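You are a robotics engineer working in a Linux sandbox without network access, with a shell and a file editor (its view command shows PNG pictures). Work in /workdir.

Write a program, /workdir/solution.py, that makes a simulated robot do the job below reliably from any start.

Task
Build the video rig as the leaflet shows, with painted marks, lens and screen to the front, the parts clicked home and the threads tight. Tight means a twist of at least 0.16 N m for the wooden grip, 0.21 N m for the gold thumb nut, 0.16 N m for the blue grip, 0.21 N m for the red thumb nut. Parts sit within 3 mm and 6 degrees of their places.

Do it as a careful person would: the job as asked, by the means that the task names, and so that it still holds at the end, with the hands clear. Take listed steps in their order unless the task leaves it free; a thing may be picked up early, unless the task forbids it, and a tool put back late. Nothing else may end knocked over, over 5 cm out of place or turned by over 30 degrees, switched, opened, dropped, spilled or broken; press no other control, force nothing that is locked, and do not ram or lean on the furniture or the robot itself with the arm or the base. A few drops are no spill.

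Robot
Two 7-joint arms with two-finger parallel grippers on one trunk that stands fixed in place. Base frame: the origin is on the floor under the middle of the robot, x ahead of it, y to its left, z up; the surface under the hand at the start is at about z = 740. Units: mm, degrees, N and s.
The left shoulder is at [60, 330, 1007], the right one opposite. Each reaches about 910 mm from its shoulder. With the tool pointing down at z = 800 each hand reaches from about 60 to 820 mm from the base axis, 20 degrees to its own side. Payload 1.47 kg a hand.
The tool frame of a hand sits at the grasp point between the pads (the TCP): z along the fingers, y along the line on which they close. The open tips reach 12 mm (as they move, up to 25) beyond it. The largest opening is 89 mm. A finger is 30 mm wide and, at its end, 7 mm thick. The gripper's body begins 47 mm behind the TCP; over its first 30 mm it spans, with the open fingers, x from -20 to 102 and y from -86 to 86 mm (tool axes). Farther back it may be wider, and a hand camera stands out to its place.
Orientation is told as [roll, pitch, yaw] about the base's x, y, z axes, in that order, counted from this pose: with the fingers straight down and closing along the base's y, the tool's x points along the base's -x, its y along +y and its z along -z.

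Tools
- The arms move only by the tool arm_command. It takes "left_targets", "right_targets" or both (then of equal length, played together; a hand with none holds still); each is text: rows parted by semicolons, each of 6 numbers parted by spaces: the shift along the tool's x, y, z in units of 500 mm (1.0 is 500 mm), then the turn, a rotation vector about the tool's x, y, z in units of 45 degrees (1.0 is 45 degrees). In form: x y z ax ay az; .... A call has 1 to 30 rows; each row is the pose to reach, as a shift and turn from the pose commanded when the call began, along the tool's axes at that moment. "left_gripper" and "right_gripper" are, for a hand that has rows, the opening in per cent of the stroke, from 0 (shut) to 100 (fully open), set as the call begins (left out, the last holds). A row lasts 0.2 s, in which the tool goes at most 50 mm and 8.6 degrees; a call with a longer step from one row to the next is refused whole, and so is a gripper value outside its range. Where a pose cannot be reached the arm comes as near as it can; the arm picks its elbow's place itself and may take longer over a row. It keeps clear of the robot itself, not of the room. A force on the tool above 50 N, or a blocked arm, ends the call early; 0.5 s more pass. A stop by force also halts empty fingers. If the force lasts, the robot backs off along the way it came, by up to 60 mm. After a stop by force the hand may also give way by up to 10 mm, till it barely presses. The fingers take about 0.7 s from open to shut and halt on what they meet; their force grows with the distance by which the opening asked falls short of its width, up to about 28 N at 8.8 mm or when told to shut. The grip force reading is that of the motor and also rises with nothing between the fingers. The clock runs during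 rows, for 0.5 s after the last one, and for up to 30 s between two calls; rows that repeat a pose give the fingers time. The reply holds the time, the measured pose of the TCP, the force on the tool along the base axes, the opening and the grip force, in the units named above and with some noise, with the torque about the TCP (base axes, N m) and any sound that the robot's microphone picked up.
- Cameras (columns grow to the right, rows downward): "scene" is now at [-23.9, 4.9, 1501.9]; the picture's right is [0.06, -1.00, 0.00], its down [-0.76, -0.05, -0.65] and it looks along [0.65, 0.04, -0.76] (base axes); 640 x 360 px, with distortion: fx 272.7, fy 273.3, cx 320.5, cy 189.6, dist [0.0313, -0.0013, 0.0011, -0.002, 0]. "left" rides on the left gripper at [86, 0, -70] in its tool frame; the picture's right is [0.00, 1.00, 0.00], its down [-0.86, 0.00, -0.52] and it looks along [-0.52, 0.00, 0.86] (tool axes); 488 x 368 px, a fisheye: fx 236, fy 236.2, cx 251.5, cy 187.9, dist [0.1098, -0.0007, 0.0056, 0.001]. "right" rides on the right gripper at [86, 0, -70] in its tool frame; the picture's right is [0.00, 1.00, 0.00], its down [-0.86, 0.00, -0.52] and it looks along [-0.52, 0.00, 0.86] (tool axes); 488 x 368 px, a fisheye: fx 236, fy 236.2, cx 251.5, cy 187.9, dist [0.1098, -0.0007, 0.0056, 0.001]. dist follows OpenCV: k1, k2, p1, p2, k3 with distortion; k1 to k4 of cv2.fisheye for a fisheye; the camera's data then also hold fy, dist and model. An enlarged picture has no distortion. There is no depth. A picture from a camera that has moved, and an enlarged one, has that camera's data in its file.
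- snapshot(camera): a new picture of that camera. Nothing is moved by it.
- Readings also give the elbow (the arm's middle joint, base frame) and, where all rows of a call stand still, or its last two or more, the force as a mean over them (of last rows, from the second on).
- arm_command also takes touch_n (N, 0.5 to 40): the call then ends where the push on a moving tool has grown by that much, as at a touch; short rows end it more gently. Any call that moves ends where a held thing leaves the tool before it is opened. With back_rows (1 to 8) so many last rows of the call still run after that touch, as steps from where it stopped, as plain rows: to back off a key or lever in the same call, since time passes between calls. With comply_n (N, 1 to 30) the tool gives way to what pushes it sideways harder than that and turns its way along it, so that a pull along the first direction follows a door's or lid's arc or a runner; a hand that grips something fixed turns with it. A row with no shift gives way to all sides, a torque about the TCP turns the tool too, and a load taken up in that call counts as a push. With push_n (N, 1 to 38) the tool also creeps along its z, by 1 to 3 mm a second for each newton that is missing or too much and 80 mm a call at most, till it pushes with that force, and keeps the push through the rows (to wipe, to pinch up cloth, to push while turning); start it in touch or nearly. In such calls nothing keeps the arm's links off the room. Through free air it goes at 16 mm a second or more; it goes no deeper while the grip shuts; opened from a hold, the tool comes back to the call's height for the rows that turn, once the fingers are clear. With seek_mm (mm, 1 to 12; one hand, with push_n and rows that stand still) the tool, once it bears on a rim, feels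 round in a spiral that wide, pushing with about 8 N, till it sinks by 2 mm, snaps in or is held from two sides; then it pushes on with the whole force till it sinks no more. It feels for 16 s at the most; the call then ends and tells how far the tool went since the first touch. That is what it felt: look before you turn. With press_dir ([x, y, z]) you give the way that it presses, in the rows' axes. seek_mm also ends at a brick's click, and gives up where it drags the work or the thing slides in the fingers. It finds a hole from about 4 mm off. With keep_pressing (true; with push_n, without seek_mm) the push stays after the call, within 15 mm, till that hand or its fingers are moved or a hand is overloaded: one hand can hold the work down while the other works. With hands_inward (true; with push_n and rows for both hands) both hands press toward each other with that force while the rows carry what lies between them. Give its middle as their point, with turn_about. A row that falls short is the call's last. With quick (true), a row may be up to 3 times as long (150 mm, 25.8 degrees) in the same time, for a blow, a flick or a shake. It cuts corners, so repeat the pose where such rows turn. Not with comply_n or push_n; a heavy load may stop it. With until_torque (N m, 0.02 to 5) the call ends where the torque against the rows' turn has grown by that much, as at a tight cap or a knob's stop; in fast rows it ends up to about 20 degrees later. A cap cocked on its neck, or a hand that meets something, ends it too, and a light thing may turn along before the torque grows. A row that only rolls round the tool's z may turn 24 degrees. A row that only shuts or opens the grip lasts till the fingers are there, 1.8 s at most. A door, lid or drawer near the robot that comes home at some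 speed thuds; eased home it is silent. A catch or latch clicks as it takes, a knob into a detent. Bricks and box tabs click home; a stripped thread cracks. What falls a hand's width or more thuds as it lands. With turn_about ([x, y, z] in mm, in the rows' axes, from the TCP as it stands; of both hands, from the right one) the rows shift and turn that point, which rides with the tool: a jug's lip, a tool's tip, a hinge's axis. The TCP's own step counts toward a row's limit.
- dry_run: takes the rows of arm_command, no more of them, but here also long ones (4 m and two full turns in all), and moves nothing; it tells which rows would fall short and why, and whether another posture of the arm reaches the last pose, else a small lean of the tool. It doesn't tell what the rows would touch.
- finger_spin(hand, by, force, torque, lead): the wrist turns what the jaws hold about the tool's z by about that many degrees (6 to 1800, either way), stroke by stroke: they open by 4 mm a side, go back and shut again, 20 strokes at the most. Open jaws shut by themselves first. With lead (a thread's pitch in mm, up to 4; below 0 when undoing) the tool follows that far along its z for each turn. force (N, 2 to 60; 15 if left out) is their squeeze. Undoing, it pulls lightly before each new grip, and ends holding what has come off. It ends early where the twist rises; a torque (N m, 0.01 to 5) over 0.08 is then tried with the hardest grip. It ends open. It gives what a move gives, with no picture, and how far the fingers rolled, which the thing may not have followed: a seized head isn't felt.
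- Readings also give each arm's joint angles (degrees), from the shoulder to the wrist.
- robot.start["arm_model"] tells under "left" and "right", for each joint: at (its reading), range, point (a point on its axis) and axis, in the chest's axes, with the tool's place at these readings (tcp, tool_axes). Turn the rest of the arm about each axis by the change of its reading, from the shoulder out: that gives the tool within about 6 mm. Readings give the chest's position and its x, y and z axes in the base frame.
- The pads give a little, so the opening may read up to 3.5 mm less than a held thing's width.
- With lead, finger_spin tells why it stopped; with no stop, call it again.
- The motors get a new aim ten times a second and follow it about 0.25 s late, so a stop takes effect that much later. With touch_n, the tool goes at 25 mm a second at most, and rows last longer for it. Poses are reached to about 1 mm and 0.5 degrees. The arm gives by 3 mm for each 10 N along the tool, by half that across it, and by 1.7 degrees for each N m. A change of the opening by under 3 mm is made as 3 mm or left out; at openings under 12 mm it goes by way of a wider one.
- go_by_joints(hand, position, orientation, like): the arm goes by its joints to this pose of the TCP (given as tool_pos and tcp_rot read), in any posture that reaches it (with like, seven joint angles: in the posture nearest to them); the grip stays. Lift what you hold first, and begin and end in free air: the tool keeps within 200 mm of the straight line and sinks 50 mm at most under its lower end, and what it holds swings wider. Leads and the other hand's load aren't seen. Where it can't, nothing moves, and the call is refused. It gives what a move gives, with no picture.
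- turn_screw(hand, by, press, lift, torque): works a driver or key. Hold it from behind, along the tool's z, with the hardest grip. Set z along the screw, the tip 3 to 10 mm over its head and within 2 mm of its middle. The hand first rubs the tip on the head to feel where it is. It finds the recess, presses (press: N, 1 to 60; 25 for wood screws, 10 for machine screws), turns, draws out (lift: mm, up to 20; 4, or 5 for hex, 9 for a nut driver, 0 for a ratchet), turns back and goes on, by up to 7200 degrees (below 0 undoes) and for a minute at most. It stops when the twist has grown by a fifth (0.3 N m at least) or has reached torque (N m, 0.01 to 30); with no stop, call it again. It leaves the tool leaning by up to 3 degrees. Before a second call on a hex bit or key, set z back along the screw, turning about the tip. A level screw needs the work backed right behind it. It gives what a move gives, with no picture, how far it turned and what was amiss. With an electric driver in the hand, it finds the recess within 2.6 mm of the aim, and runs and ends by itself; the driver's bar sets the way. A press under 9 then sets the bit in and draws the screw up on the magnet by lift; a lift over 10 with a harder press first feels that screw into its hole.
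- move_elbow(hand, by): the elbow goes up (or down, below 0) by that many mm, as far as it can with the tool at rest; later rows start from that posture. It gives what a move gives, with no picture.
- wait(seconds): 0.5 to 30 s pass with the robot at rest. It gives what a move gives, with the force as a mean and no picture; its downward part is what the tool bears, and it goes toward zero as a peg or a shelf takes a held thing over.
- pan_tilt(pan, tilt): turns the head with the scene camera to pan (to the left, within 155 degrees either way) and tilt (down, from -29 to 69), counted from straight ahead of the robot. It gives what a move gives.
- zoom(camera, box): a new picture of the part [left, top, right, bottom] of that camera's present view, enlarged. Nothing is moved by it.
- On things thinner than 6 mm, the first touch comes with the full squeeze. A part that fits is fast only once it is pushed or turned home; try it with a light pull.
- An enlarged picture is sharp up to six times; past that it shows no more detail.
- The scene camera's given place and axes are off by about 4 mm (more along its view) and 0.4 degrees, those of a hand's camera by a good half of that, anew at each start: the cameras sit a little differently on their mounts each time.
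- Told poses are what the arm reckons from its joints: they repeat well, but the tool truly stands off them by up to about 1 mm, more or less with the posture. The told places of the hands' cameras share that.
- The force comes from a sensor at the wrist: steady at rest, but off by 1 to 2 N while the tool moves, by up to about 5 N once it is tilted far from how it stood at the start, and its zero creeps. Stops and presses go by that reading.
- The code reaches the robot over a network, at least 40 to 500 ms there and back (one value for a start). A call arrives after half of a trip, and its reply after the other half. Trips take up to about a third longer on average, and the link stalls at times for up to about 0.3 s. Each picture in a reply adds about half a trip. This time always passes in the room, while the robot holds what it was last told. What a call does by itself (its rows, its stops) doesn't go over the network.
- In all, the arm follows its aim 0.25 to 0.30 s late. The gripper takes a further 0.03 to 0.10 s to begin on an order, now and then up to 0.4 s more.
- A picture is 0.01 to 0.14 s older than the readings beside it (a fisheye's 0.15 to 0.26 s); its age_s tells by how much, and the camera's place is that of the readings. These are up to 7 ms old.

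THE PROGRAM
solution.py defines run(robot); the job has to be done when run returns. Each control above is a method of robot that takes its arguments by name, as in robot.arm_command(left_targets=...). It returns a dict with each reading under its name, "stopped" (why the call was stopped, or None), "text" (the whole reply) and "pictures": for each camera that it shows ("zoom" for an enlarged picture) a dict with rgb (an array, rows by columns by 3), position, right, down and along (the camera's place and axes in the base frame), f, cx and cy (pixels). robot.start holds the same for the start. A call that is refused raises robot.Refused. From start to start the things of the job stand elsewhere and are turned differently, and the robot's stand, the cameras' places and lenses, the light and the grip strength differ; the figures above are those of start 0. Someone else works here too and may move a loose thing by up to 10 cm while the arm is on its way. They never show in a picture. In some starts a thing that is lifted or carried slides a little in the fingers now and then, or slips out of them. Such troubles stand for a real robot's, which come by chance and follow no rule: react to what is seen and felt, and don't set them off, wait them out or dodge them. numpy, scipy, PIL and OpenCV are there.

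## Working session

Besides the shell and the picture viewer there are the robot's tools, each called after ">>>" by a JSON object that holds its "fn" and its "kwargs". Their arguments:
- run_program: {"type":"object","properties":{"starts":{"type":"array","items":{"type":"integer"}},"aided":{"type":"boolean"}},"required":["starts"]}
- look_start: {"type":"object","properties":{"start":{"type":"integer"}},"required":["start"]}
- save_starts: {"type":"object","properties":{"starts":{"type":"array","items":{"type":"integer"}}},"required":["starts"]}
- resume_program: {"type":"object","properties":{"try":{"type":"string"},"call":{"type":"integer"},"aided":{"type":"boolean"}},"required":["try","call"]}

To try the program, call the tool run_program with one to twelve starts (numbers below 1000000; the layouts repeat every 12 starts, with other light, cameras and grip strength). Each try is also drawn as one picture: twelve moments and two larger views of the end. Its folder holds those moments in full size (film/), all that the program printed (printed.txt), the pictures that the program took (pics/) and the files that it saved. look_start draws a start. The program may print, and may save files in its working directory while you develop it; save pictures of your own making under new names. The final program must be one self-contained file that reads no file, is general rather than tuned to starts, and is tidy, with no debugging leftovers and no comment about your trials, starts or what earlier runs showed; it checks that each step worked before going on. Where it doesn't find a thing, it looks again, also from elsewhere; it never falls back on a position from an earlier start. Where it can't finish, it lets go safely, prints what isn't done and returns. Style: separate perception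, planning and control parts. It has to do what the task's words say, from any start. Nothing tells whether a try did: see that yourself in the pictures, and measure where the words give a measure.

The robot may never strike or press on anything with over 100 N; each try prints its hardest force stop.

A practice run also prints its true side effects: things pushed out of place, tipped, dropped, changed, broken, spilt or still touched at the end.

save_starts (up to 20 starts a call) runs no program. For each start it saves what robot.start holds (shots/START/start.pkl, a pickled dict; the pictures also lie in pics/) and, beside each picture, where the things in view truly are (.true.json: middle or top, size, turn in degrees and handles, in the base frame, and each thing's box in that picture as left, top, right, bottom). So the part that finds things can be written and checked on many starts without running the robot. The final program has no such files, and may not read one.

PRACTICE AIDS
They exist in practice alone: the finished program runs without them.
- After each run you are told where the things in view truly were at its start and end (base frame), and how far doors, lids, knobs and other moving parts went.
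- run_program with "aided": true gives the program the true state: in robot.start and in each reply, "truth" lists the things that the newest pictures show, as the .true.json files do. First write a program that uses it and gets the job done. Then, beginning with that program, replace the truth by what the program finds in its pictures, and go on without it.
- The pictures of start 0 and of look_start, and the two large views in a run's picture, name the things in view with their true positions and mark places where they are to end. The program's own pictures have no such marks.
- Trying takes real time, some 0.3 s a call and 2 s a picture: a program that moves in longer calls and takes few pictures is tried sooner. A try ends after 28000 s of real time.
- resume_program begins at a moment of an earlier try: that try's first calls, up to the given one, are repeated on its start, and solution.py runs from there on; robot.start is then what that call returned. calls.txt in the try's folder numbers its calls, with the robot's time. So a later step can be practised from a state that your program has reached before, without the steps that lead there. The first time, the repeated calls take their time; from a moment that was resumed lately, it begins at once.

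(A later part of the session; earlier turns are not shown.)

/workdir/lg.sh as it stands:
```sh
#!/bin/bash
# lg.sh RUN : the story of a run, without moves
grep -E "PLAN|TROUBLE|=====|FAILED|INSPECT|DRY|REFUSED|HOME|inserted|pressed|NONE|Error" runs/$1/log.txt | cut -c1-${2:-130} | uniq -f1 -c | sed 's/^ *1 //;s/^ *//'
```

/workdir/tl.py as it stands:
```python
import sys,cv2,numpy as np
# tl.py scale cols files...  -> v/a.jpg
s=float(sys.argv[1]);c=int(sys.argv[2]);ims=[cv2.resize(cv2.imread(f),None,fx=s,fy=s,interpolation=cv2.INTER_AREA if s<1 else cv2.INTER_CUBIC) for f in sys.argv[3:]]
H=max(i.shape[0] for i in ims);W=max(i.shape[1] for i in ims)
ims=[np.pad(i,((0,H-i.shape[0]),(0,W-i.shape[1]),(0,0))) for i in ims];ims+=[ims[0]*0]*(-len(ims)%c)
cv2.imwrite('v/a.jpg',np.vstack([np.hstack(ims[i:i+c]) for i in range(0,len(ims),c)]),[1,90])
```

>>> {"fn": "run_program", "kwargs": {"starts": [37,28,29,30], "aided": true}}

```text
start 37: the program ran to its end; ended at 2459 s after 1073 calls; force stops 0; side effects: none; picture: runs/029_start37/film.png
truly, at the start (base frame, mm): rig base plate middle [695.0, 30.0, 760.0], turned -90.0 degrees; yellow filter middle [780.0, 380.0, 794.0], turned -90.0 degrees; purple filter middle [780.0, 270.0, 794.0], turned -90.0 degrees; lens hood middle [469.0, 364.0, 774.0], turned 67.0 degrees; top bar middle [501.0, 25.0, 759.0], turned 81.0 degrees; white diffuser middle [780.0, -345.0, 779.0], turned -90.0 degrees; release plate middle [600.0, 200.0, 758.0], turned -90.0 degrees; white camera middle [696.0, 268.0, 791.0], turned -90.0 degrees; orange battery middle [508.0, 329.0, 755.0], turned -174.0 degrees; memory card middle [540.0, 280.0, 764.0], turned -90.0 degrees; bubble level middle [597.0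, 297.0, 759.0], turned -39.0 degrees; filter holder middle [646.0, 395.0, 774.0], turned -77.0 degrees; wooden grip middle [734.0, -169.0, 763.0], turned 93.0 degrees; gold thumb nut middle [633.0, -221.0, 755.0], turned 176.0 degrees; blue grip middle [708.0, -111.0, 763.0], turned 95.0 degrees; red thumb nut middle [489.0, -258.0, 752.0], turned -10.0 degrees
truly, at the end (base frame, mm): rig base plate middle [691.0, 31.0, 760.0], turned -90.0 degrees; yellow filter middle [641.0, 31.0, 815.0], turned -90.0 degrees; purple filter middle [659.0, 31.0, 815.0], turned -90.0 degrees; lens hood middle [605.0, 31.0, 812.0], turned -90.0 degrees; top bar middle [736.0, 30.0, 898.0], turned -90.0 degrees; white diffuser middle [719.0, 30.0, 949.0], turned -90.0 degrees; release plate middle [736.0, 31.0, 771.0], turned -90.0 degrees; white camera middle [716.0, 31.0, 818.0], turned -91.0 degrees; orange battery middle [741.0, 68.0, 833.0], turned -91.0 degrees; memory card middle [739.0, -7.0, 837.0], turned -91.0 degrees; bubble level middle [736.0, 31.0, 867.0], turned -90.0 degrees; filter holder middle [642.0, 31.0, 800.0], turned -90.0 degrees; wooden grip middle [736.0, 128.0, 834.0], turned 42.0 degrees; gold thumb nut middle [736.0, 128.0, 904.0], turned -81.0 degrees; blue grip middle [736.0, -66.0, 834.0], turned 111.0 degrees; red thumb nut middle [736.0, -66.0, 904.0], turned 14.0 degrees
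built 20 calls 1073 real 2078  troubles 1

start 28: the simulator could not run this start; take another

start 29: the program ran to its end; ended at 2546 s after 1086 calls; force stops 1, the hardest at 50 N; side effects: none; picture: runs/029_start29/film.png
truly, at the start (base frame, mm): rig base plate middle [695.0, 30.0, 760.0], turned -90.0 degrees; yellow filter middle [780.0, 380.0, 794.0], turned -90.0 degrees; purple filter middle [780.0, 270.0, 794.0], turned -90.0 degrees; lens hood middle [505.0, 399.0, 785.0], turned 90.0 degrees; top bar middle [525.0, 30.0, 759.0], turned -90.0 degrees; white diffuser middle [780.0, -345.0, 779.0], turned -90.0 degrees; release plate middle [600.0, 200.0, 758.0], turned -90.0 degrees; white camera middle [670.0, 255.0, 791.0], turned -90.0 degrees; orange battery middle [581.0, 318.0, 755.0], turned -120.0 degrees; memory card middle [540.0, 280.0, 764.0], turned -90.0 degrees; bubble level middle [450.0, 386.0, 751.0], turned -38.0 degrees; filter holder middle [694.0, 374.0, 774.0], turned 48.0 degrees; wooden grip middle [780.0, -140.0, 821.0], turned -90.0 degrees; gold thumb nut middle [644.0, -231.0, 755.0], turned -167.0 degrees; blue grip middle [705.0, -140.0, 821.0], turned -90.0 degrees; red thumb nut middle [507.0, -230.0, 755.0], turned -83.0 degrees
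truly, at the end (base frame, mm): rig base plate middle [691.0, 30.0, 760.0], turned -90.0 degrees; yellow filter middle [640.0, 31.0, 815.0], turned -90.0 degrees; purple filter middle [659.0, 31.0, 815.0], turned -90.0 degrees; lens hood middle [605.0, 31.0, 812.0], turned -90.0 degrees; top bar middle [735.0, 30.0, 898.0], turned -90.0 degrees; white diffuser middle [718.0, 31.0, 949.0], turned -90.0 degrees; release plate middle [736.0, 31.0, 771.0], turned -90.0 degrees; white camera middle [716.0, 31.0, 818.0], turned -90.0 degrees; orange battery middle [740.0, 68.0, 833.0], turned 90.0 degrees; memory card middle [740.0, -7.0, 837.0], turned -90.0 degrees; bubble level middle [736.0, 31.0, 867.0], turned -90.0 degrees; filter holder middle [642.0, 30.0, 800.0], turned -90.0 degrees; wooden grip middle [736.0, 128.0, 834.0], turned 71.0 degrees; gold thumb nut middle [736.0, 128.0, 904.0], turned -58.0 degrees; blue grip middle [736.0, -66.0, 834.0], turned 20.0 degrees; red thumb nut middle [736.0, -66.0, 904.0], turned 15.0 degrees
built 20 calls 1086 real 2200  troubles 0

start 30: the program ran to its end; ended at 2166 s after 1029 calls; force stops 0; side effects: none; picture: runs/029_start30/film.png
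truly, at the start (base frame, mm): rig base plate middle [695.0, 30.0, 760.0], turned -90.0 degrees; yellow filter middle [780.0, 380.0, 794.0], turned -90.0 degrees; purple filter middle [780.0, 270.0, 794.0], turned -90.0 degrees; lens hood middle [362.0, 296.0, 760.0], turned -63.0 degrees; top bar middle [435.0, 91.0, 756.0], turned 66.0 degrees; white diffuser middle [780.0, -345.0, 779.0], turned -90.0 degrees; release plate middle [600.0, 200.0, 758.0], turned -90.0 degrees; white camera middle [670.0, 255.0, 791.0], turned -90.0 degrees; orange battery middle [628.0, 422.0, 755.0], turned -63.0 degrees; memory card middle [540.0, 280.0, 764.0], turned -90.0 degrees; bubble level middle [601.0, 327.0, 759.0], turned -106.0 degrees; filter holder middle [698.0, 417.0, 774.0], turned 13.0 degrees; wooden grip middle [780.0, -140.0, 821.0], turned -90.0 degrees; gold thumb nut middle [635.0, -135.0, 755.0], turned -90.0 degrees; blue grip middle [705.0, -140.0, 821.0], turned -90.0 degrees; red thumb nut middle [502.0, -210.0, 755.0], turned 146.0 degrees
truly, at the end (base frame, mm): rig base plate middle [690.0, 31.0, 760.0], turned -90.0 degrees; yellow filter middle [639.0, 31.0, 815.0], turned -90.0 degrees; purple filter middle [657.0, 31.0, 815.0], turned -90.0 degrees; lens hood middle [604.0, 30.0, 812.0], turned -90.0 degrees; top bar middle [734.0, 30.0, 898.0], turned -90.0 degrees; white diffuser middle [717.0, 30.0, 949.0], turned -89.0 degrees; release plate middle [735.0, 31.0, 771.0], turned -90.0 degrees; white camera middle [715.0, 31.0, 818.0], turned -91.0 degrees; orange battery middle [739.0, 68.0, 833.0], turned 89.0 degrees; memory card middle [738.0, -7.0, 837.0], turned -91.0 degrees; bubble level middle [735.0, 31.0, 867.0], turned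 -180.0 degrees; filter holder middle [641.0, 30.0, 800.0], turned -90.0 degrees; wooden grip middle [734.0, 128.0, 834.0], turned 69.0 degrees; gold thumb nut middle [734.0, 128.0, 904.0], turned -5.0 degrees; blue grip middle [735.0, -66.0, 834.0], turned 26.0 degrees; red thumb nut middle [735.0, -66.0, 904.0], turned 172.0 degrees
built 20 calls 1029 real 1972  troubles 8
```

```bash
cd /workdir; for s in 37 29 30; do echo == $s; grep -E "TROUBLE|FAILED|HOME" runs/029_start$s/log.txt | cut -c1-160; done; n=$(grep -n "passed its limit" runs/029_start29/log.txt | head -1 | cut -d: -f1); sed -n "$((n-22)),$((n+14))p" runs/029_start29/log.txt | cut -c1-230; ls runs | tail -5; free -m
```

```text
== 37
230 TROUBLE in plan_transfer : no grasp is free
1073 HOME True (4.0 0.1)
== 29
1086 HOME True (4.6 0.0)
== 30
268 TROUBLE in take : it slipped out of the fingers
540 TROUBLE in go : it slipped out of the fingers
605 TROUBLE in put_down : there is no place to put it down
606 TROUBLE in put_down : there is no place to put it down
607 TROUBLE in put_down : there is no place to put it down
608 TROUBLE in put_down : there is no place to put it down
641 TROUBLE in plan_transfer : no grasp is free
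641 TROUBLE in plan_drag : no grasp is free, and it cannot be drawn into the open
1029 HOME True (5.0 0.2)
931    r r8 push_n=4 @(-1.0 0.5 32.1) (-1.2 15.4 -90.7) F (0.0 -1.7 3.1) T0.06 -0.07 -0.02 w 14.7
932    r r6 push_n=1 @(-1.1 0.6 32.8) (-1.3 15.3 -90.7) F (0.3 -0.1 -0.3) T0.01 -0.04 -0.01 w 14.7
933    r r1 touch_n=5.5 @(-1.5 0.9 35.9) (-1.4 15.3 -90.7) F (-0.2 -0.5 -0.4)  w 14.7
934    r r1  @(-1.3 -0.4 38.5) (-1.3 15.3 -90.7) F (0.0 -0.2 -0.7)  w 14.7
935    r r8 touch_n=3 @(-1.5 0.0 27.4) (-1.3 15.3 -90.7) F (0.0 -0.6 -0.4)  w 14.7
936    r r9 touch_n=4 @(-1.4 0.1 19.1) (-1.3 15.2 -90.7) F (0.3 -0.3 -2.4)  w 14.7 touch5
937    r r6 push_n=5 @(-1.6 -0.3 14.2) (-1.1 15.5 -90.7) F (-0.2 -0.4 4.1) T0.05 -0.09 -0.02 w 14.7
938    r r6 push_n=2.1 @(-1.6 -0.2 14.2) (-1.3 15.3 -90.7) F (0.2 0.1 0.7) T0.05 -0.15 -0.05 w 14.7
939    r r6 push_n=1 @(-1.6 -0.2 14.3) (-1.3 15.3 -90.7) F (0.1 0.3 0.4) T0.02 -0.12 -0.02 w 14.7
939  inserted True clicks 9 height 14.3
940    r r1 gripper=22.9 (649.3 15.4 1009.5) (-1.3 15.3 -90.7) F (-0.4 -0.4 0.2)  w 19.8
941    r r4  (650.6 3.0 1052.1) (-1.3 15.3 -90.7) F (0.0 -0.3 -0.1)  w 19.8
943  rig True (599.9 32.7 749.0) 0.2 err(2.9 1.7 1.5)
943  atseat teal battery sup 0.87 col 0.92  None
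943  pair seat-nominal (-0.5 -0.7 0.5) (0.0 -0.2 0.2) held-seat (-0.7 0.1 13.6) (0.7 -0.8 -0.5)
943  INSPECT teal battery fast False (0.7 13.6 1.2)
945    r r17 gripper=0.0 (650.9 35.2 1026.8) (-10.0 0.1 165.5) F (0.0 0.0 0.2)  w 0.0
945  press at (651.4 34.2 1003.6)
946    r r17 touch_n=3 (651.5 34.8 1020.0) (-9.9 0.1 165.5) F (-0.5 -0.6 0.7)  w 0.0 touch8
947    r r8 push_n=7 (651.7 36.1 1019.0) (-10.4 0.4 165.6) F (-0.1 0.6 7.2) T0.06 -0.07 -0.03 w 0.0
948    r r8 push_n=15 (651.9 36.2 1018.7) (-10.7 0.6 165.7) F (-0.8 -0.3 14.9) T0.09 0.00 0.03 w 0.0
949    r r8 push_n=23 (652.0 36.5 1018.3) (-11.0 0.5 166.0) F (0.5 1.0 22.8) T0.11 0.03 -0.06 w 0.0
950    r r8 push_n=30 (652.1 34.5 1007.0) (-10.9 -0.6 165.6) F (-0.3 -1.0 1.5) T0.04 -0.05 -0.03 w 0.0 heard: snap stops so far: 1, the hardest at 50 N stopped in row 8 (right hand): the force on the tool passed its limit at 50 N 
951    r r6 push_n=12.6 (651.7 33.7 1006.4) (-11.1 -0.1 165.5) F (-1.0 -2.3 12.0) T-0.01 0.02 -0.01 w 0.0 stops so far: 1, the hardest at 50 N
952    r r6 push_n=5.3 (651.6 33.5 1006.4) (-10.9 -0.3 165.6) F (-0.4 -0.7 5.8) T0.07 -0.06 -0.04 w 0.0 stops so far: 1, the hardest at 50 N
953    r r6 push_n=2.2 (650.9 33.3 1006.8) (-10.7 -0.5 165.6) F (0.5 0.4 2.7) T0.06 -0.14 -0.01 w 0.0 stops so far: 1, the hardest at 50 N
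954    r r6 push_n=1 (650.9 32.9 1007.1) (-10.7 -0.6 165.6) F (0.1 -0.3 0.2) T0.05 -0.06 -0.01 w 0.0 stops so far: 1, the hardest at 50 N
955    r r4  (644.4 29.0 1051.1) (-10.6 -0.6 165.6) F (0.2 -0.4 0.1)  w 0.0 stops so far: 1, the hardest at 50 N
955  pressed 3.5 clicks 10
957  rig True (600.2 33.3 749.0) 0.2 err(3.2 2.3 1.5)
957  atseat teal battery sup 0.90 col 0.87  None
957  pair seat-nominal (0.2 -0.9 -0.1) (0.1 0.2 0.1) held-seat (-1.2 0.2 1.1) (0.3 -2.9 0.1)
957  INSPECT teal battery fast True (1.3 1.1 2.9)
957 CHECKPOINT 19 t 2291 cpu 312
957 ===== microphone
957 PLAN microphone right y 20.8 lean 32/30 final cost 3.8 centre (-15.2 0.0 21.4)
959    r r22 gripper=35.7 (556.0 -277.0 838.9) (-2.0 31.9 96.1) F (0.1 -0.2 1.0)  w 32.0 stops so far: 1, the hardest at 50 N
028_start27
029_start28
029_start29
029_start30
029_start37
               total        used        free      shared  buff/cache   available
Mem:            3984         387        2877          13         983        3596
Swap:              0           0           0
```

```bash
cd /workdir && ls -la --time-style=full-iso runs/029_start28 runs/029_start29 runs/029_start30 runs/029_start37 | cut -c24-140; tail -5 runs/029_start28/log.txt | cut -c1-200; ./lg.sh 029_start28 | tail -30; df -h . | tail -1
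```

```text
nt     4096 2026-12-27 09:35:04.333001372 +0000 .
nt     4096 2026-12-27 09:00:13.484149848 +0000 ..
nt    69632 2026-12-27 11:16:05.667307376 +0000 .link
nt 15515348 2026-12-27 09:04:38.837083353 +0000 ck_00.pkl
nt 15517185 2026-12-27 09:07:25.241075880 +0000 ck_03.pkl
nt 15517512 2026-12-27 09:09:33.145070136 +0000 ck_05.pkl
nt 21200856 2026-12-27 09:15:47.081053342 +0000 ck_06.pkl
nt 15554062 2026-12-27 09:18:02.993047239 +0000 ck_09.pkl
nt 15554201 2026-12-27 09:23:09.073033493 +0000 ck_11.pkl
nt 14601141 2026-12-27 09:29:05.529017485 +0000 ck_14.pkl
nt 12730915 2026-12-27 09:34:15.821003550 +0000 ck_16.pkl
nt 12730924 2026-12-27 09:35:04.341001371 +0000 ck_17.pkl
nt 15514432 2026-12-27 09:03:46.429085706 +0000 ck_s.pkl
nt     4096 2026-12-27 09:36:25.661413234 +0000 k
nt    94875 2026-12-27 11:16:05.280729181 +0000 log.txt
nt     4096 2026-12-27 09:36:25.656997719 +0000 ov
nt    20480 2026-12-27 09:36:22.719503707 +0000 pics
nt        0 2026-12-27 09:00:13.519758113 +0000 printed.txt
nt       65 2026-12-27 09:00:13.217471082 +0000 solution.py



nt     4096 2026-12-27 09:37:53.532993773 +0000 .
nt     4096 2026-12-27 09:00:13.484149848 +0000 ..
nt    24393 1970-01-01 00:00:00.000000000 +0000 calls.txt
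nt 15438910 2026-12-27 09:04:46.757082997 +0000 ck_00.pkl
nt 15440755 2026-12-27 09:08:25.817073159 +0000 ck_03.pkl
nt 15441085 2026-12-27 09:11:00.737066202 +0000 ck_05.pkl
nt 14487857 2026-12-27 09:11:57.949063633 +0000 ck_06.pkl
nt  9794291 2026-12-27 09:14:24.065057071 +0000 ck_09.pkl
nt  9794491 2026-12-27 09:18:14.425046725 +0000 ck_11.pkl
nt  8877513 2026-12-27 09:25:07.177028189 +0000 ck_14.pkl
nt  8877847 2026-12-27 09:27:54.937020655 +0000 ck_16.pkl
nt  8878017 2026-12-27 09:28:57.337017853 +0000 ck_17.pkl
nt  2314100 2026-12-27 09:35:56.775445982 +0000 ck_20.pkl
nt 15437998 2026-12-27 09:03:52.201085447 +0000 ck_s.pkl
nt     4096 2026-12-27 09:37:53.300993783 +0000 film
nt  1287578 1970-01-01 00:00:00.000000000 +0000 film.png
nt     4096 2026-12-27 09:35:56.660999022 +0000 k
nt    99856 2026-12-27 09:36:55.044996400 +0000 log.txt
nt     4096 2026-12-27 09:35:56.764999017 +0000 ov
nt    20480 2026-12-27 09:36:48.443698390 +0000 pics
nt       42 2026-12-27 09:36:55.044996400 +0000 printed.txt
nt       65 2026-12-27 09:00:13.352912631 +0000 solution.py



nt     4096 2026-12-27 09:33:56.289004427 +0000 .
nt     4096 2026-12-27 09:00:13.484149848 +0000 ..
nt    22518 1970-01-01 00:00:00.000000000 +0000 calls.txt
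nt 15430433 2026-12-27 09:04:59.417082428 +0000 ck_00.pkl
nt 15431709 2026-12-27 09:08:03.733074151 +0000 ck_03.pkl
nt 15432192 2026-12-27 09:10:35.817067321 +0000 ck_05.pkl
nt 15432188 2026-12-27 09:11:29.993064888 +0000 ck_06.pkl
nt 10738457 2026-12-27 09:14:08.765057758 +0000 ck_09.pkl
nt 10738775 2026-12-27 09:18:17.073046607 +0000 ck_11.pkl
nt  9785877 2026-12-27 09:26:38.853024072 +0000 ck_14.pkl
nt  7915550 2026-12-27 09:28:29.149019119 +0000 ck_16.pkl
nt  7915727 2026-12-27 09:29:23.669016670 +0000 ck_17.pkl
nt  2304933 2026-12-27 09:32:19.062958843 +0000 ck_20.pkl
nt 15429523 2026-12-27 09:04:12.433084538 +0000 ck_s.pkl
nt     4096 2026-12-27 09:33:56.053004438 +0000 film
nt  1336510 1970-01-01 00:00:00.000000000 +0000 film.png
nt     4096 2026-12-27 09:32:18.993008797 +0000 k
nt    85239 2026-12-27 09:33:06.893006646 +0000 log.txt
nt     4096 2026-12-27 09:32:19.053008794 +0000 ov
nt    20480 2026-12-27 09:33:00.688086372 +0000 pics
nt       42 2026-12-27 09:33:06.893006646 +0000 printed.txt
nt       65 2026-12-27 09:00:13.489618128 +0000 solution.py



nt     4096 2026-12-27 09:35:51.944999233 +0000 .
nt     4096 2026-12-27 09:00:13.484149848 +0000 ..
nt    23914 1970-01-01 00:00:00.000000000 +0000 calls.txt
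nt 15440135 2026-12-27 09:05:25.637081251 +0000 ck_00.pkl
nt 15441808 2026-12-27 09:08:26.357073135 +0000 ck_03.pkl
nt 14488896 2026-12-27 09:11:14.165065599 +0000 ck_05.pkl
nt 12618555 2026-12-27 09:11:59.317063571 +0000 ck_06.pkl
nt  9795495 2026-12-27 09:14:00.353058136 +0000 ck_09.pkl
nt  9795699 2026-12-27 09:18:06.045047102 +0000 ck_11.pkl
nt  9795682 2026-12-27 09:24:47.593702644 +0000 ck_14.pkl
nt  7925329 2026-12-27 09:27:16.625022376 +0000 ck_16.pkl
nt  7925349 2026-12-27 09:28:16.045019707 +0000 ck_17.pkl
nt  2314719 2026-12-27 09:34:00.717004229 +0000 ck_20.pkl
nt 15439058 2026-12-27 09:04:05.985084828 +0000 ck_s.pkl
nt     4096 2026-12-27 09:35:51.792999240 +0000 film
nt  1277918 1970-01-01 00:00:00.000000000 +0000 film.png
nt     4096 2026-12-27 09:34:00.649004232 +0000 k
nt    92959 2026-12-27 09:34:52.857001887 +0000 log.txt
nt     4096 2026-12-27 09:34:00.709004229 +0000 ov
nt    20480 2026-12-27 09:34:47.064852755 +0000 pics
nt       42 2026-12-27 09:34:52.857001887 +0000 printed.txt
nt       65 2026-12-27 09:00:13.156519453 +0000 solution.py
1099 TROUBLE in plan_transfer : no grasp is free
1099 TROUBLE in plan_drag : no grasp is free, and it cannot be drawn into the open
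1099 FAILED diffuser no grasp is free, and it cannot be drawn into the open
1099 CHECKPOINT 18 t 2291 cpu 6644
1099 ===== teal battery
1099 TROUBLE in plan_transfer : no grasp is free
1099 TROUBLE in plan_drag : no grasp is free, and it cannot be drawn into the open
1099 TROUBLE in plan_transfer : no grasp is free
1099 TROUBLE in plan_drag : no grasp is free, and it cannot be drawn into the open
1099 TROUBLE in plan_transfer : no grasp is free
1099 TROUBLE in plan_drag : no grasp is free, and it cannot be drawn into the open
1099 TROUBLE in plan_transfer : no grasp is free
1099 TROUBLE in plan_drag : no grasp is free, and it cannot be drawn into the open
1099 TROUBLE in plan_transfer : no grasp is free
1099 TROUBLE in plan_drag : no grasp is free, and it cannot be drawn into the open
1099 TROUBLE in plan_transfer : no grasp is free
1099 TROUBLE in plan_drag : no grasp is free, and it cannot be drawn into the open
1099 TROUBLE in plan_transfer : no grasp is free
1099 TROUBLE in plan_drag : no grasp is free, and it cannot be drawn into the open
1099 TROUBLE in plan_transfer : no grasp is free
1099 TROUBLE in plan_drag : no grasp is free, and it cannot be drawn into the open
1099 TROUBLE in plan_transfer : no grasp is free
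1099 TROUBLE in plan_drag : no grasp is free, and it cannot be drawn into the open
1099 TROUBLE in plan_transfer : no grasp is free
1099 TROUBLE in plan_drag : no grasp is free, and it cannot be drawn into the open
1099 TROUBLE in plan_transfer : no grasp is free
1099 TROUBLE in plan_drag : no grasp is free, and it cannot be drawn into the open
1099 TROUBLE in plan_transfer : no grasp is free
1099 TROUBLE in plan_drag : no grasp is free, and it cannot be drawn into the open
1099 TROUBLE in plan_transfer : no grasp is free
1099 TROUBLE in plan_drag : no grasp is free, and it cannot be drawn into the open
1099 TROUBLE in plan_transfer : no grasp is free
1099 TROUBLE in plan_drag : no grasp is free, and it cannot be drawn into the open
1099 FAILED diffuser no grasp is free, and it cannot be drawn into the open
1099 ===== teal battery
/dev/vda        252G   18G   64G  22% /
```

```bash
cd /workdir && ./lg.sh 029_start28 | grep -vE "INSPECT|inserted" | head -90 | sed -n '/memory card/,$p' | head -75; sed -n '/===== diffuser/,$p' runs/029_start28/log.txt | head -70 | cut -c1-170
```

```text
313 ===== memory card
317 PLAN memory card right x 2.1 lean 12/0 final cost 2.1 centre (0.0 0.0 28.6)
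330 TROUBLE in take : it slipped out of the fingers
361 TROUBLE in plan_transfer : no grasp is free
361 TROUBLE in plan_drag : no grasp is free, and it cannot be drawn into the open
361 TROUBLE in plan_transfer : no grasp is free
361 TROUBLE in plan_drag : no grasp is free, and it cannot be drawn into the open
361 TROUBLE in plan_transfer : no grasp is free
361 TROUBLE in plan_drag : no grasp is free, and it cannot be drawn into the open
361 TROUBLE in plan_transfer : no grasp is free
361 TROUBLE in plan_drag : no grasp is free, and it cannot be drawn into the open
361 TROUBLE in plan_transfer : no grasp is free
361 TROUBLE in plan_drag : no grasp is free, and it cannot be drawn into the open
361 TROUBLE in plan_transfer : no grasp is free
361 TROUBLE in plan_drag : no grasp is free, and it cannot be drawn into the open
361 TROUBLE in plan_transfer : no grasp is free
361 TROUBLE in plan_drag : no grasp is free, and it cannot be drawn into the open
361 TROUBLE in plan_transfer : no grasp is free
361 TROUBLE in plan_drag : no grasp is free, and it cannot be drawn into the open
361 TROUBLE in plan_transfer : no grasp is free
361 TROUBLE in plan_drag : no grasp is free, and it cannot be drawn into the open
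361 TROUBLE in plan_transfer : no grasp is free
361 TROUBLE in plan_drag : no grasp is free, and it cannot be drawn into the open
361 TROUBLE in plan_transfer : no grasp is free
361 TROUBLE in plan_drag : no grasp is free, and it cannot be drawn into the open
361 TROUBLE in plan_transfer : no grasp is free
361 TROUBLE in plan_drag : no grasp is free, and it cannot be drawn into the open
361 TROUBLE in plan_transfer : no grasp is free
361 TROUBLE in plan_drag : no grasp is free, and it cannot be drawn into the open
361 TROUBLE in plan_transfer : no grasp is free
361 TROUBLE in plan_drag : no grasp is free, and it cannot be drawn into the open
361 TROUBLE in plan_transfer : no grasp is free
361 TROUBLE in plan_drag : no grasp is free, and it cannot be drawn into the open
361 TROUBLE in plan_transfer : no grasp is free
361 TROUBLE in plan_drag : no grasp is free, and it cannot be drawn into the open
361 TROUBLE in plan_transfer : no grasp is free
361 TROUBLE in plan_drag : no grasp is free, and it cannot be drawn into the open
361 TROUBLE in plan_transfer : no grasp is free
361 TROUBLE in plan_drag : no grasp is free, and it cannot be drawn into the open
361 TROUBLE in plan_transfer : no grasp is free
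361 TROUBLE in plan_drag : no grasp is free, and it cannot be drawn into the open
361 TROUBLE in plan_transfer : no grasp is free
361 TROUBLE in plan_drag : no grasp is free, and it cannot be drawn into the open
361 TROUBLE in plan_transfer : no grasp is free
361 TROUBLE in plan_drag : no grasp is free, and it cannot be drawn into the open
361 TROUBLE in plan_transfer : no grasp is free
361 TROUBLE in plan_drag : no grasp is free, and it cannot be drawn into the open
361 TROUBLE in plan_transfer : no grasp is free
361 TROUBLE in plan_drag : no grasp is free, and it cannot be drawn into the open
361 TROUBLE in plan_transfer : no grasp is free
361 TROUBLE in plan_drag : no grasp is free, and it cannot be drawn into the open
361 TROUBLE in plan_transfer : no grasp is free
361 TROUBLE in plan_drag : no grasp is free, and it cannot be drawn into the open
361 TROUBLE in plan_transfer : no grasp is free
361 TROUBLE in plan_drag : no grasp is free, and it cannot be drawn into the open
361 TROUBLE in plan_transfer : no grasp is free
361 TROUBLE in plan_drag : no grasp is free, and it cannot be drawn into the open
361 TROUBLE in plan_transfer : no grasp is free
361 TROUBLE in plan_drag : no grasp is free, and it cannot be drawn into the open
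361 TROUBLE in plan_transfer : no grasp is free
361 TROUBLE in plan_drag : no grasp is free, and it cannot be drawn into the open
361 TROUBLE in plan_transfer : no grasp is free
361 TROUBLE in plan_drag : no grasp is free, and it cannot be drawn into the open
361 TROUBLE in plan_transfer : no grasp is free
361 TROUBLE in plan_drag : no grasp is free, and it cannot be drawn into the open
361 TROUBLE in plan_transfer : no grasp is free
361 TROUBLE in plan_drag : no grasp is free, and it cannot be drawn into the open
361 TROUBLE in plan_transfer : no grasp is free
361 TROUBLE in plan_drag : no grasp is free, and it cannot be drawn into the open
361 TROUBLE in plan_transfer : no grasp is free
361 TROUBLE in plan_drag : no grasp is free, and it cannot be drawn into the open
361 TROUBLE in plan_transfer : no grasp is free
361 TROUBLE in plan_drag : no grasp is free, and it cannot be drawn into the open
361 TROUBLE in plan_transfer : no grasp is free
361 TROUBLE in plan_drag : no grasp is free, and it cannot be drawn into the open
1029 ===== diffuser
1029 PLAN diffuser right y 23.5 lean 15/15 final cost 2.5 centre (0.1 0.0 55.0)
1031    r r23 gripper=38.8 (762.0 -394.0 878.0) (0.1 15.1 -179.6) F (1.0 0.4 -0.4)  w 34.5
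1033  recheck diffus (780.1 -394.6 777.5) up(0.00 -0.00 1.00) yaw 180 err(0.1 0.4 -1.5) moved(1.1) v4/2
1034    r r1  (766.1 -393.9 857.6) (0.0 15.3 179.9) F (1.5 0.7 0.3)  w 34.5
1035    r r8 touch_n=4 (775.2 -395.8 818.8) (0.1 14.6 179.8) F (1.0 0.8 -0.2)  w 34.5
1036    r r1  (776.1 -394.7 819.6) (0.1 15.1 179.8) F (1.0 0.9 -0.1)  w 34.5
1037    r r1 gripper=15.2 (776.1 -394.6 819.8) (0.0 15.1 179.8) F (1.0 0.6 0.2)  w 24.0
1038    r r4 touch_n=5.3 (775.6 -394.8 847.9) (0.1 15.1 179.8) F (0.9 0.9 -0.3)  w 24.0
1040    r r19  (615.9 -19.9 1067.6) (-0.4 15.2 179.9) F (1.1 0.6 -0.3)  w 24.0
1042  inhand sup 0.92 seen 382 d (0.4 0.2 -0.1) (-0.2 0.2 -0.1) doubt (0.4 0.3 0.4 0.3 0.2 0.3) err(0.3 0.2 -1.5)
1042  rig True (598.0 -21.1 747.0) -0.4 err(1.0 -0.1 -0.5)
1042  pair seat-nominal (-0.5 0.6 0.7) (-0.1 -0.1 0.5) held-seat (-5.1 0.8 79.0) (0.2 -0.2 -0.1)
1043    r r4  (620.6 -21.2 1042.6) (-0.4 15.1 179.8) F (1.2 0.5 -0.2)  w 24.0
1045  inhand sup 0.92 seen 378 d (-0.0 -0.3 0.3) (0.1 0.3 -0.2) doubt (0.4 0.3 0.4 0.3 0.2 0.3) err(0.1 0.1 -1.6)
1045  rig True (598.2 -20.8 747.0) -0.4 err(1.2 0.2 -0.5)
1045  pair seat-nominal (-0.5 0.6 0.7) (-0.0 -0.2 0.5) held-seat (-0.4 -0.4 53.7) (0.2 -0.2 0.0)
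1045  insert rise 2 tool at seat (621.3 -20.5 988.9)
1046    r r1  @(0.0 0.3 50.0) (0.0 14.7 -180.0) F (1.4 0.5 -0.4)  w 24.0
1047    r r8 touch_n=3 @(0.6 -0.4 39.2) (0.0 14.7 -180.0) F (0.8 0.6 0.0)  w 24.0
1048    r r13 touch_n=4 @(0.3 -0.3 2.1) (0.1 15.0 -180.0) F (0.9 0.9 0.2)  w 24.0
1048  inserted True clicks 8 height 2.1
1049    r r1 gripper=33.1 (621.6 -20.8 991.0) (0.1 15.0 -180.0) F (1.3 0.6 0.1)  w 28.8
1050    r r3  (610.1 -20.3 1034.7) (0.0 15.1 -180.0) F (1.1 0.4 0.2)  w 28.8
1052  rig True (598.1 -20.8 747.0) -0.4 err(1.1 0.2 -0.5)
1052  atseat diffuser NONE  [918.0, 980.0]
1054    r r3 gripper=100.0 (587.2 -26.6 1108.8) (-5.1 10.3 168.6) F (0.9 0.7 0.3)  w 88.8
1057    r r28 gripper=100.0 (635.1 -124.7 1070.6) (41.9 14.4 -17.1) F (0.5 -0.7 -0.4)  w 88.8
1060    r r25  (371.5 -510.1 1065.3) (-9.4 -0.8 175.2) F (0.4 0.5 0.4)  w 88.8
1062    r r8  (298.5 -619.2 1064.0) (0.3 0.1 130.2) F (0.6 0.5 -0.1)  w 88.8
1063    r go_b  (300.1 -620.1 1059.8) (0.2 0.0 130.1) F (0.8 0.5 -0.1)  w 88.8
1064  rig True (598.2 -21.1 747.0) -0.5 err(1.2 -0.1 -0.5)
1064  atseat diffuser NONE  [918.0, 980.0]
1064 TROUBLE in look_at_seat : it is not in its seat
1066    r r18 gripper=100.0 (610.8 -49.3 1105.1) (0.3 9.2 -120.2) F (0.8 0.1 0.0)  w 88.8
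1069    r r27 gripper=100.0 (532.0 37.4 1061.4) (-41.3 14.3 77.6) F (1.1 1.0 0.1)  w 88.8
1072    r r19  (300.0 -620.6 1060.0) (0.2 0.2 130.0) F (0.3 0.4 0.1)  w 88.8
1073  atseat diffuser sup 0.97 col 0.54 err(1.3 0.1 -2.1) [918.0, 980.0]
1075    r r18 gripper=100.0 (588.1 -29.5 1111.9) (4.9 10.8 -148.5) F (1.0 0.4 0.2)  w 88.8
1078    r r23 gripper=100.0 (633.9 -124.7 1071.2) (41.7 14.6 -17.6) F (0.5 -0.8 -0.2)  w 88.8
1081    r r25  (372.7 -510.9 1064.5) (-9.2 -0.4 175.1) F (1.0 0.4 0.0)  w 88.8
1083    r r8  (299.7 -620.6 1061.9) (0.2 0.3 129.9) F (0.9 0.7 -0.1)  w 88.8
1084  rig True (597.7 -20.9 747.0) -0.5 err(0.7 0.1 -0.5)
1084  atseat diffuser NONE  [918.0, 980.0]
1084 TROUBLE in look_at_seat : it is not in its seat
1086    r r18 gripper=100.0 (648.0 -59.0 996.5) (-0.1 -5.9 120.0) F (0.5 0.4 0.5)  w 88.8
1089    r r28 gripper=100.0 (515.2 -123.0 1018.1) (35.3 21.8 -68.5) F (1.5 -0.3 -0.5)  w 88.8
1091    r r7  (505.2 -127.9 938.3) (41.7 14.7 -57.2) F (0.9 0.0 -0.3)  w 88.8
1094    r r18 gripper=100.0 (554.3 97.3 956.1) (33.6 -3.3 -135.1) F (1.1 1.4 0.1)  w 88.8
1097    r r21  (300.8 -620.3 1059.4) (-0.2 0.3 130.2) F (0.5 0.9 0.2)  w 88.8
1099  recheck diffus (682.2 -38.6 785.6) up(-0.00 1.00 0.01) yaw -36 err(57.2 -17.5 -163.5) moved(3.8) v5/4
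1099 TROUBLE in plan_transfer : no grasp is free
1099 TROUBLE in plan_drag : no grasp is free, and it cannot be drawn into the open
1099 TROUBLE in plan_transfer : no grasp is free
1099 TROUBLE in plan_drag : no grasp is free, and it cannot be drawn into the open
1099 TROUBLE in plan_transfer : no grasp is free
1099 TROUBLE in plan_drag : no grasp is free, and it cannot be drawn into the open
1099 TROUBLE in plan_transfer : no grasp is free
1099 TROUBLE in plan_drag : no grasp is free, and it cannot be drawn into the open
1099 TROUBLE in plan_transfer : no grasp is free
1099 TROUBLE in plan_drag : no grasp is free, and it cannot be drawn into the open
1099 TROUBLE in plan_transfer : no grasp is free
1099 TROUBLE in plan_drag : no grasp is free, and it cannot be drawn into the open
1099 TROUBLE in plan_transfer : no grasp is free
1099 TROUBLE in plan_drag : no grasp is free, and it cannot be drawn into the open
1099 TROUBLE in plan_transfer : no grasp is free
1099 TROUBLE in plan_drag : no grasp is free, and it cannot be drawn into the open
1099 TROUBLE in plan_transfer : no grasp is free
1099 TROUBLE in plan_drag : no grasp is free, and it cannot be drawn into the open
1099 TROUBLE in plan_transfer : no grasp is free
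```

```bash
cd /workdir && awk '$1>=313 && $1<=361' runs/029_start28/log.txt | grep -v "TROUBLE in plan" | cut -c1-170; ls runs/029_start28/ov | grep -E "^(03[2-6]|10[5-9])" | tr '\n' ' '; python3 tl.py 0.75 1 runs/029_start28/ov/0361_look.jpg runs/029_start28/ov/1052_seat.jpg runs/029_start28/ov/1064_seat.jpg
```

```text
313  rig True (596.9 -21.2 747.0) -0.1 err(-0.1 -0.2 -0.5)
313  atseat bubble level sup 0.99 col 0.98 err(0.5 -0.6 -2.3) [856.0, 878.0]
313  pair seat-nominal (0.2 -0.1 0.2) (0.0 0.1 -0.1) held-seat (-0.8 -0.1 0.4) (0.1 -1.1 0.1)
313  INSPECT bubble level fast True (0.8 0.4 1.1)
313 CHECKPOINT 05 t 493 cpu 174
313 ===== memory card
315    l r26 gripper=100.0 (497.4 214.9 871.8) (0.2 -35.8 19.6) F (0.0 0.2 0.2)  w 88.8
317  recheck memory (546.7 230.8 762.5) up(-0.21 -0.06 0.98) yaw -175 err(6.7 0.8 -1.5) moved(6.2) v1/2
317  facing (0.9 0.3) 2
317 PLAN memory card right x 2.1 lean 12/0 final cost 2.1 centre (0.0 0.0 28.6)
319    l r26  (344.9 528.1 1026.7) (-2.5 7.6 -177.7) F (0.1 0.8 -0.1)  w 88.8
321    l r8  (300.1 619.8 1060.4) (0.2 -0.1 -129.9) F (0.3 1.0 -0.1)  w 88.8
323    r r24 gripper=14.7 (528.9 224.2 856.0) (11.9 3.4 -84.8) F (0.3 0.1 0.2)  w 12.9
325  recheck memory (543.6 231.1 764.3) up(-0.22 -0.01 0.98) yaw -180 err(3.6 1.1 0.3) moved(3.5) v2/1
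325  facing (0.9 0.8) 2
326    r r1  (528.7 229.5 836.2) (12.7 0.8 -89.8) F (1.0 0.1 1.1)  w 12.9
327    r r8 touch_n=4 (534.6 231.4 795.6) (12.6 0.8 -89.7) F (0.8 0.2 0.1)  w 12.9
328    r r1  (536.8 230.0 797.6) (12.1 0.3 -89.7) F (0.3 0.3 0.1)  w 12.9
329    r r1 gripper=0.0 (535.7 230.2 797.9) (11.8 0.3 -89.7) F (-2.2 -0.1 0.7)  w 3.3
330    r r4 touch_n=5.0 (536.9 229.7 825.9) (12.1 0.3 -89.7) F (0.6 0.2 0.4)  w 0.0 stopped in row 4 (right hand): the held thing left the tool; the commanded pose is now
330 TROUBLE in take : it slipped out of the fingers
332    r r24  (299.9 -620.6 1060.1) (0.0 0.2 130.2) F (0.3 0.3 0.1)  w 0.0
334    l r13 gripper=100.0 (581.0 243.6 980.3) (-0.1 -5.9 -160.0) F (0.0 0.7 -0.2)  w 88.8
337    l r26 gripper=100.0 (573.7 112.0 946.2) (32.0 -6.0 30.4) F (0.3 0.1 0.1)  w 88.8
339    l r2  (573.1 106.8 945.5) (33.5 -3.2 25.0) F (0.3 0.3 -0.6)  w 88.8
342    l r19 gripper=100.0 (501.0 364.5 935.1) (-15.9 40.0 82.1) F (-0.4 0.6 -0.2)  w 88.8
345    l r25  (300.3 619.5 1061.3) (-0.1 0.3 -130.1) F (0.4 0.6 -0.3)  w 88.8
348    l r14 gripper=100.0 (511.2 225.0 868.9) (0.1 -6.2 -159.8) F (0.3 1.0 -0.3)  w 88.8
351    l r14  (300.8 620.7 1059.5) (0.2 0.1 -130.3) F (0.1 0.8 -0.3)  w 88.8
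353    l r24 gripper=100.0 (513.5 269.4 889.5) (19.7 -19.2 63.5) F (0.3 0.7 -0.5)  w 88.8
355    l r7  (566.0 181.3 847.2) (34.0 -2.8 25.0) F (0.0 0.3 -0.1)  w 88.8
358    l r24  (352.0 531.7 1018.1) (-6.8 -1.4 -170.5) F (0.3 0.4 -0.5)  w 88.8
360    l r7  (298.6 619.5 1060.8) (0.2 0.1 -129.7) F (0.2 0.9 -0.5)  w 88.8
361  recheck memory (522.8 229.3 754.5) up(0.91 -0.01 -0.41) yaw 0 err(1.8 -0.7 -1.5) moved(0.4) v7/4
361  facing (1.0 -1.0) 2
361 FAILED memory card no grasp is free, and it cannot be drawn into the open
361 CHECKPOINT 06 t 579 cpu 485
361 ===== purple filter
361 PLAN purple filter left y 25.5 lean 15/15 final cost 2.3 centre (0.1 0.0 84.9)
0325_look.jpg 0361_look.jpg 0365_look.jpg 1052_seat.jpg 1064_seat.jpg 1084_seat.jpg 1099_look.jpg 
```

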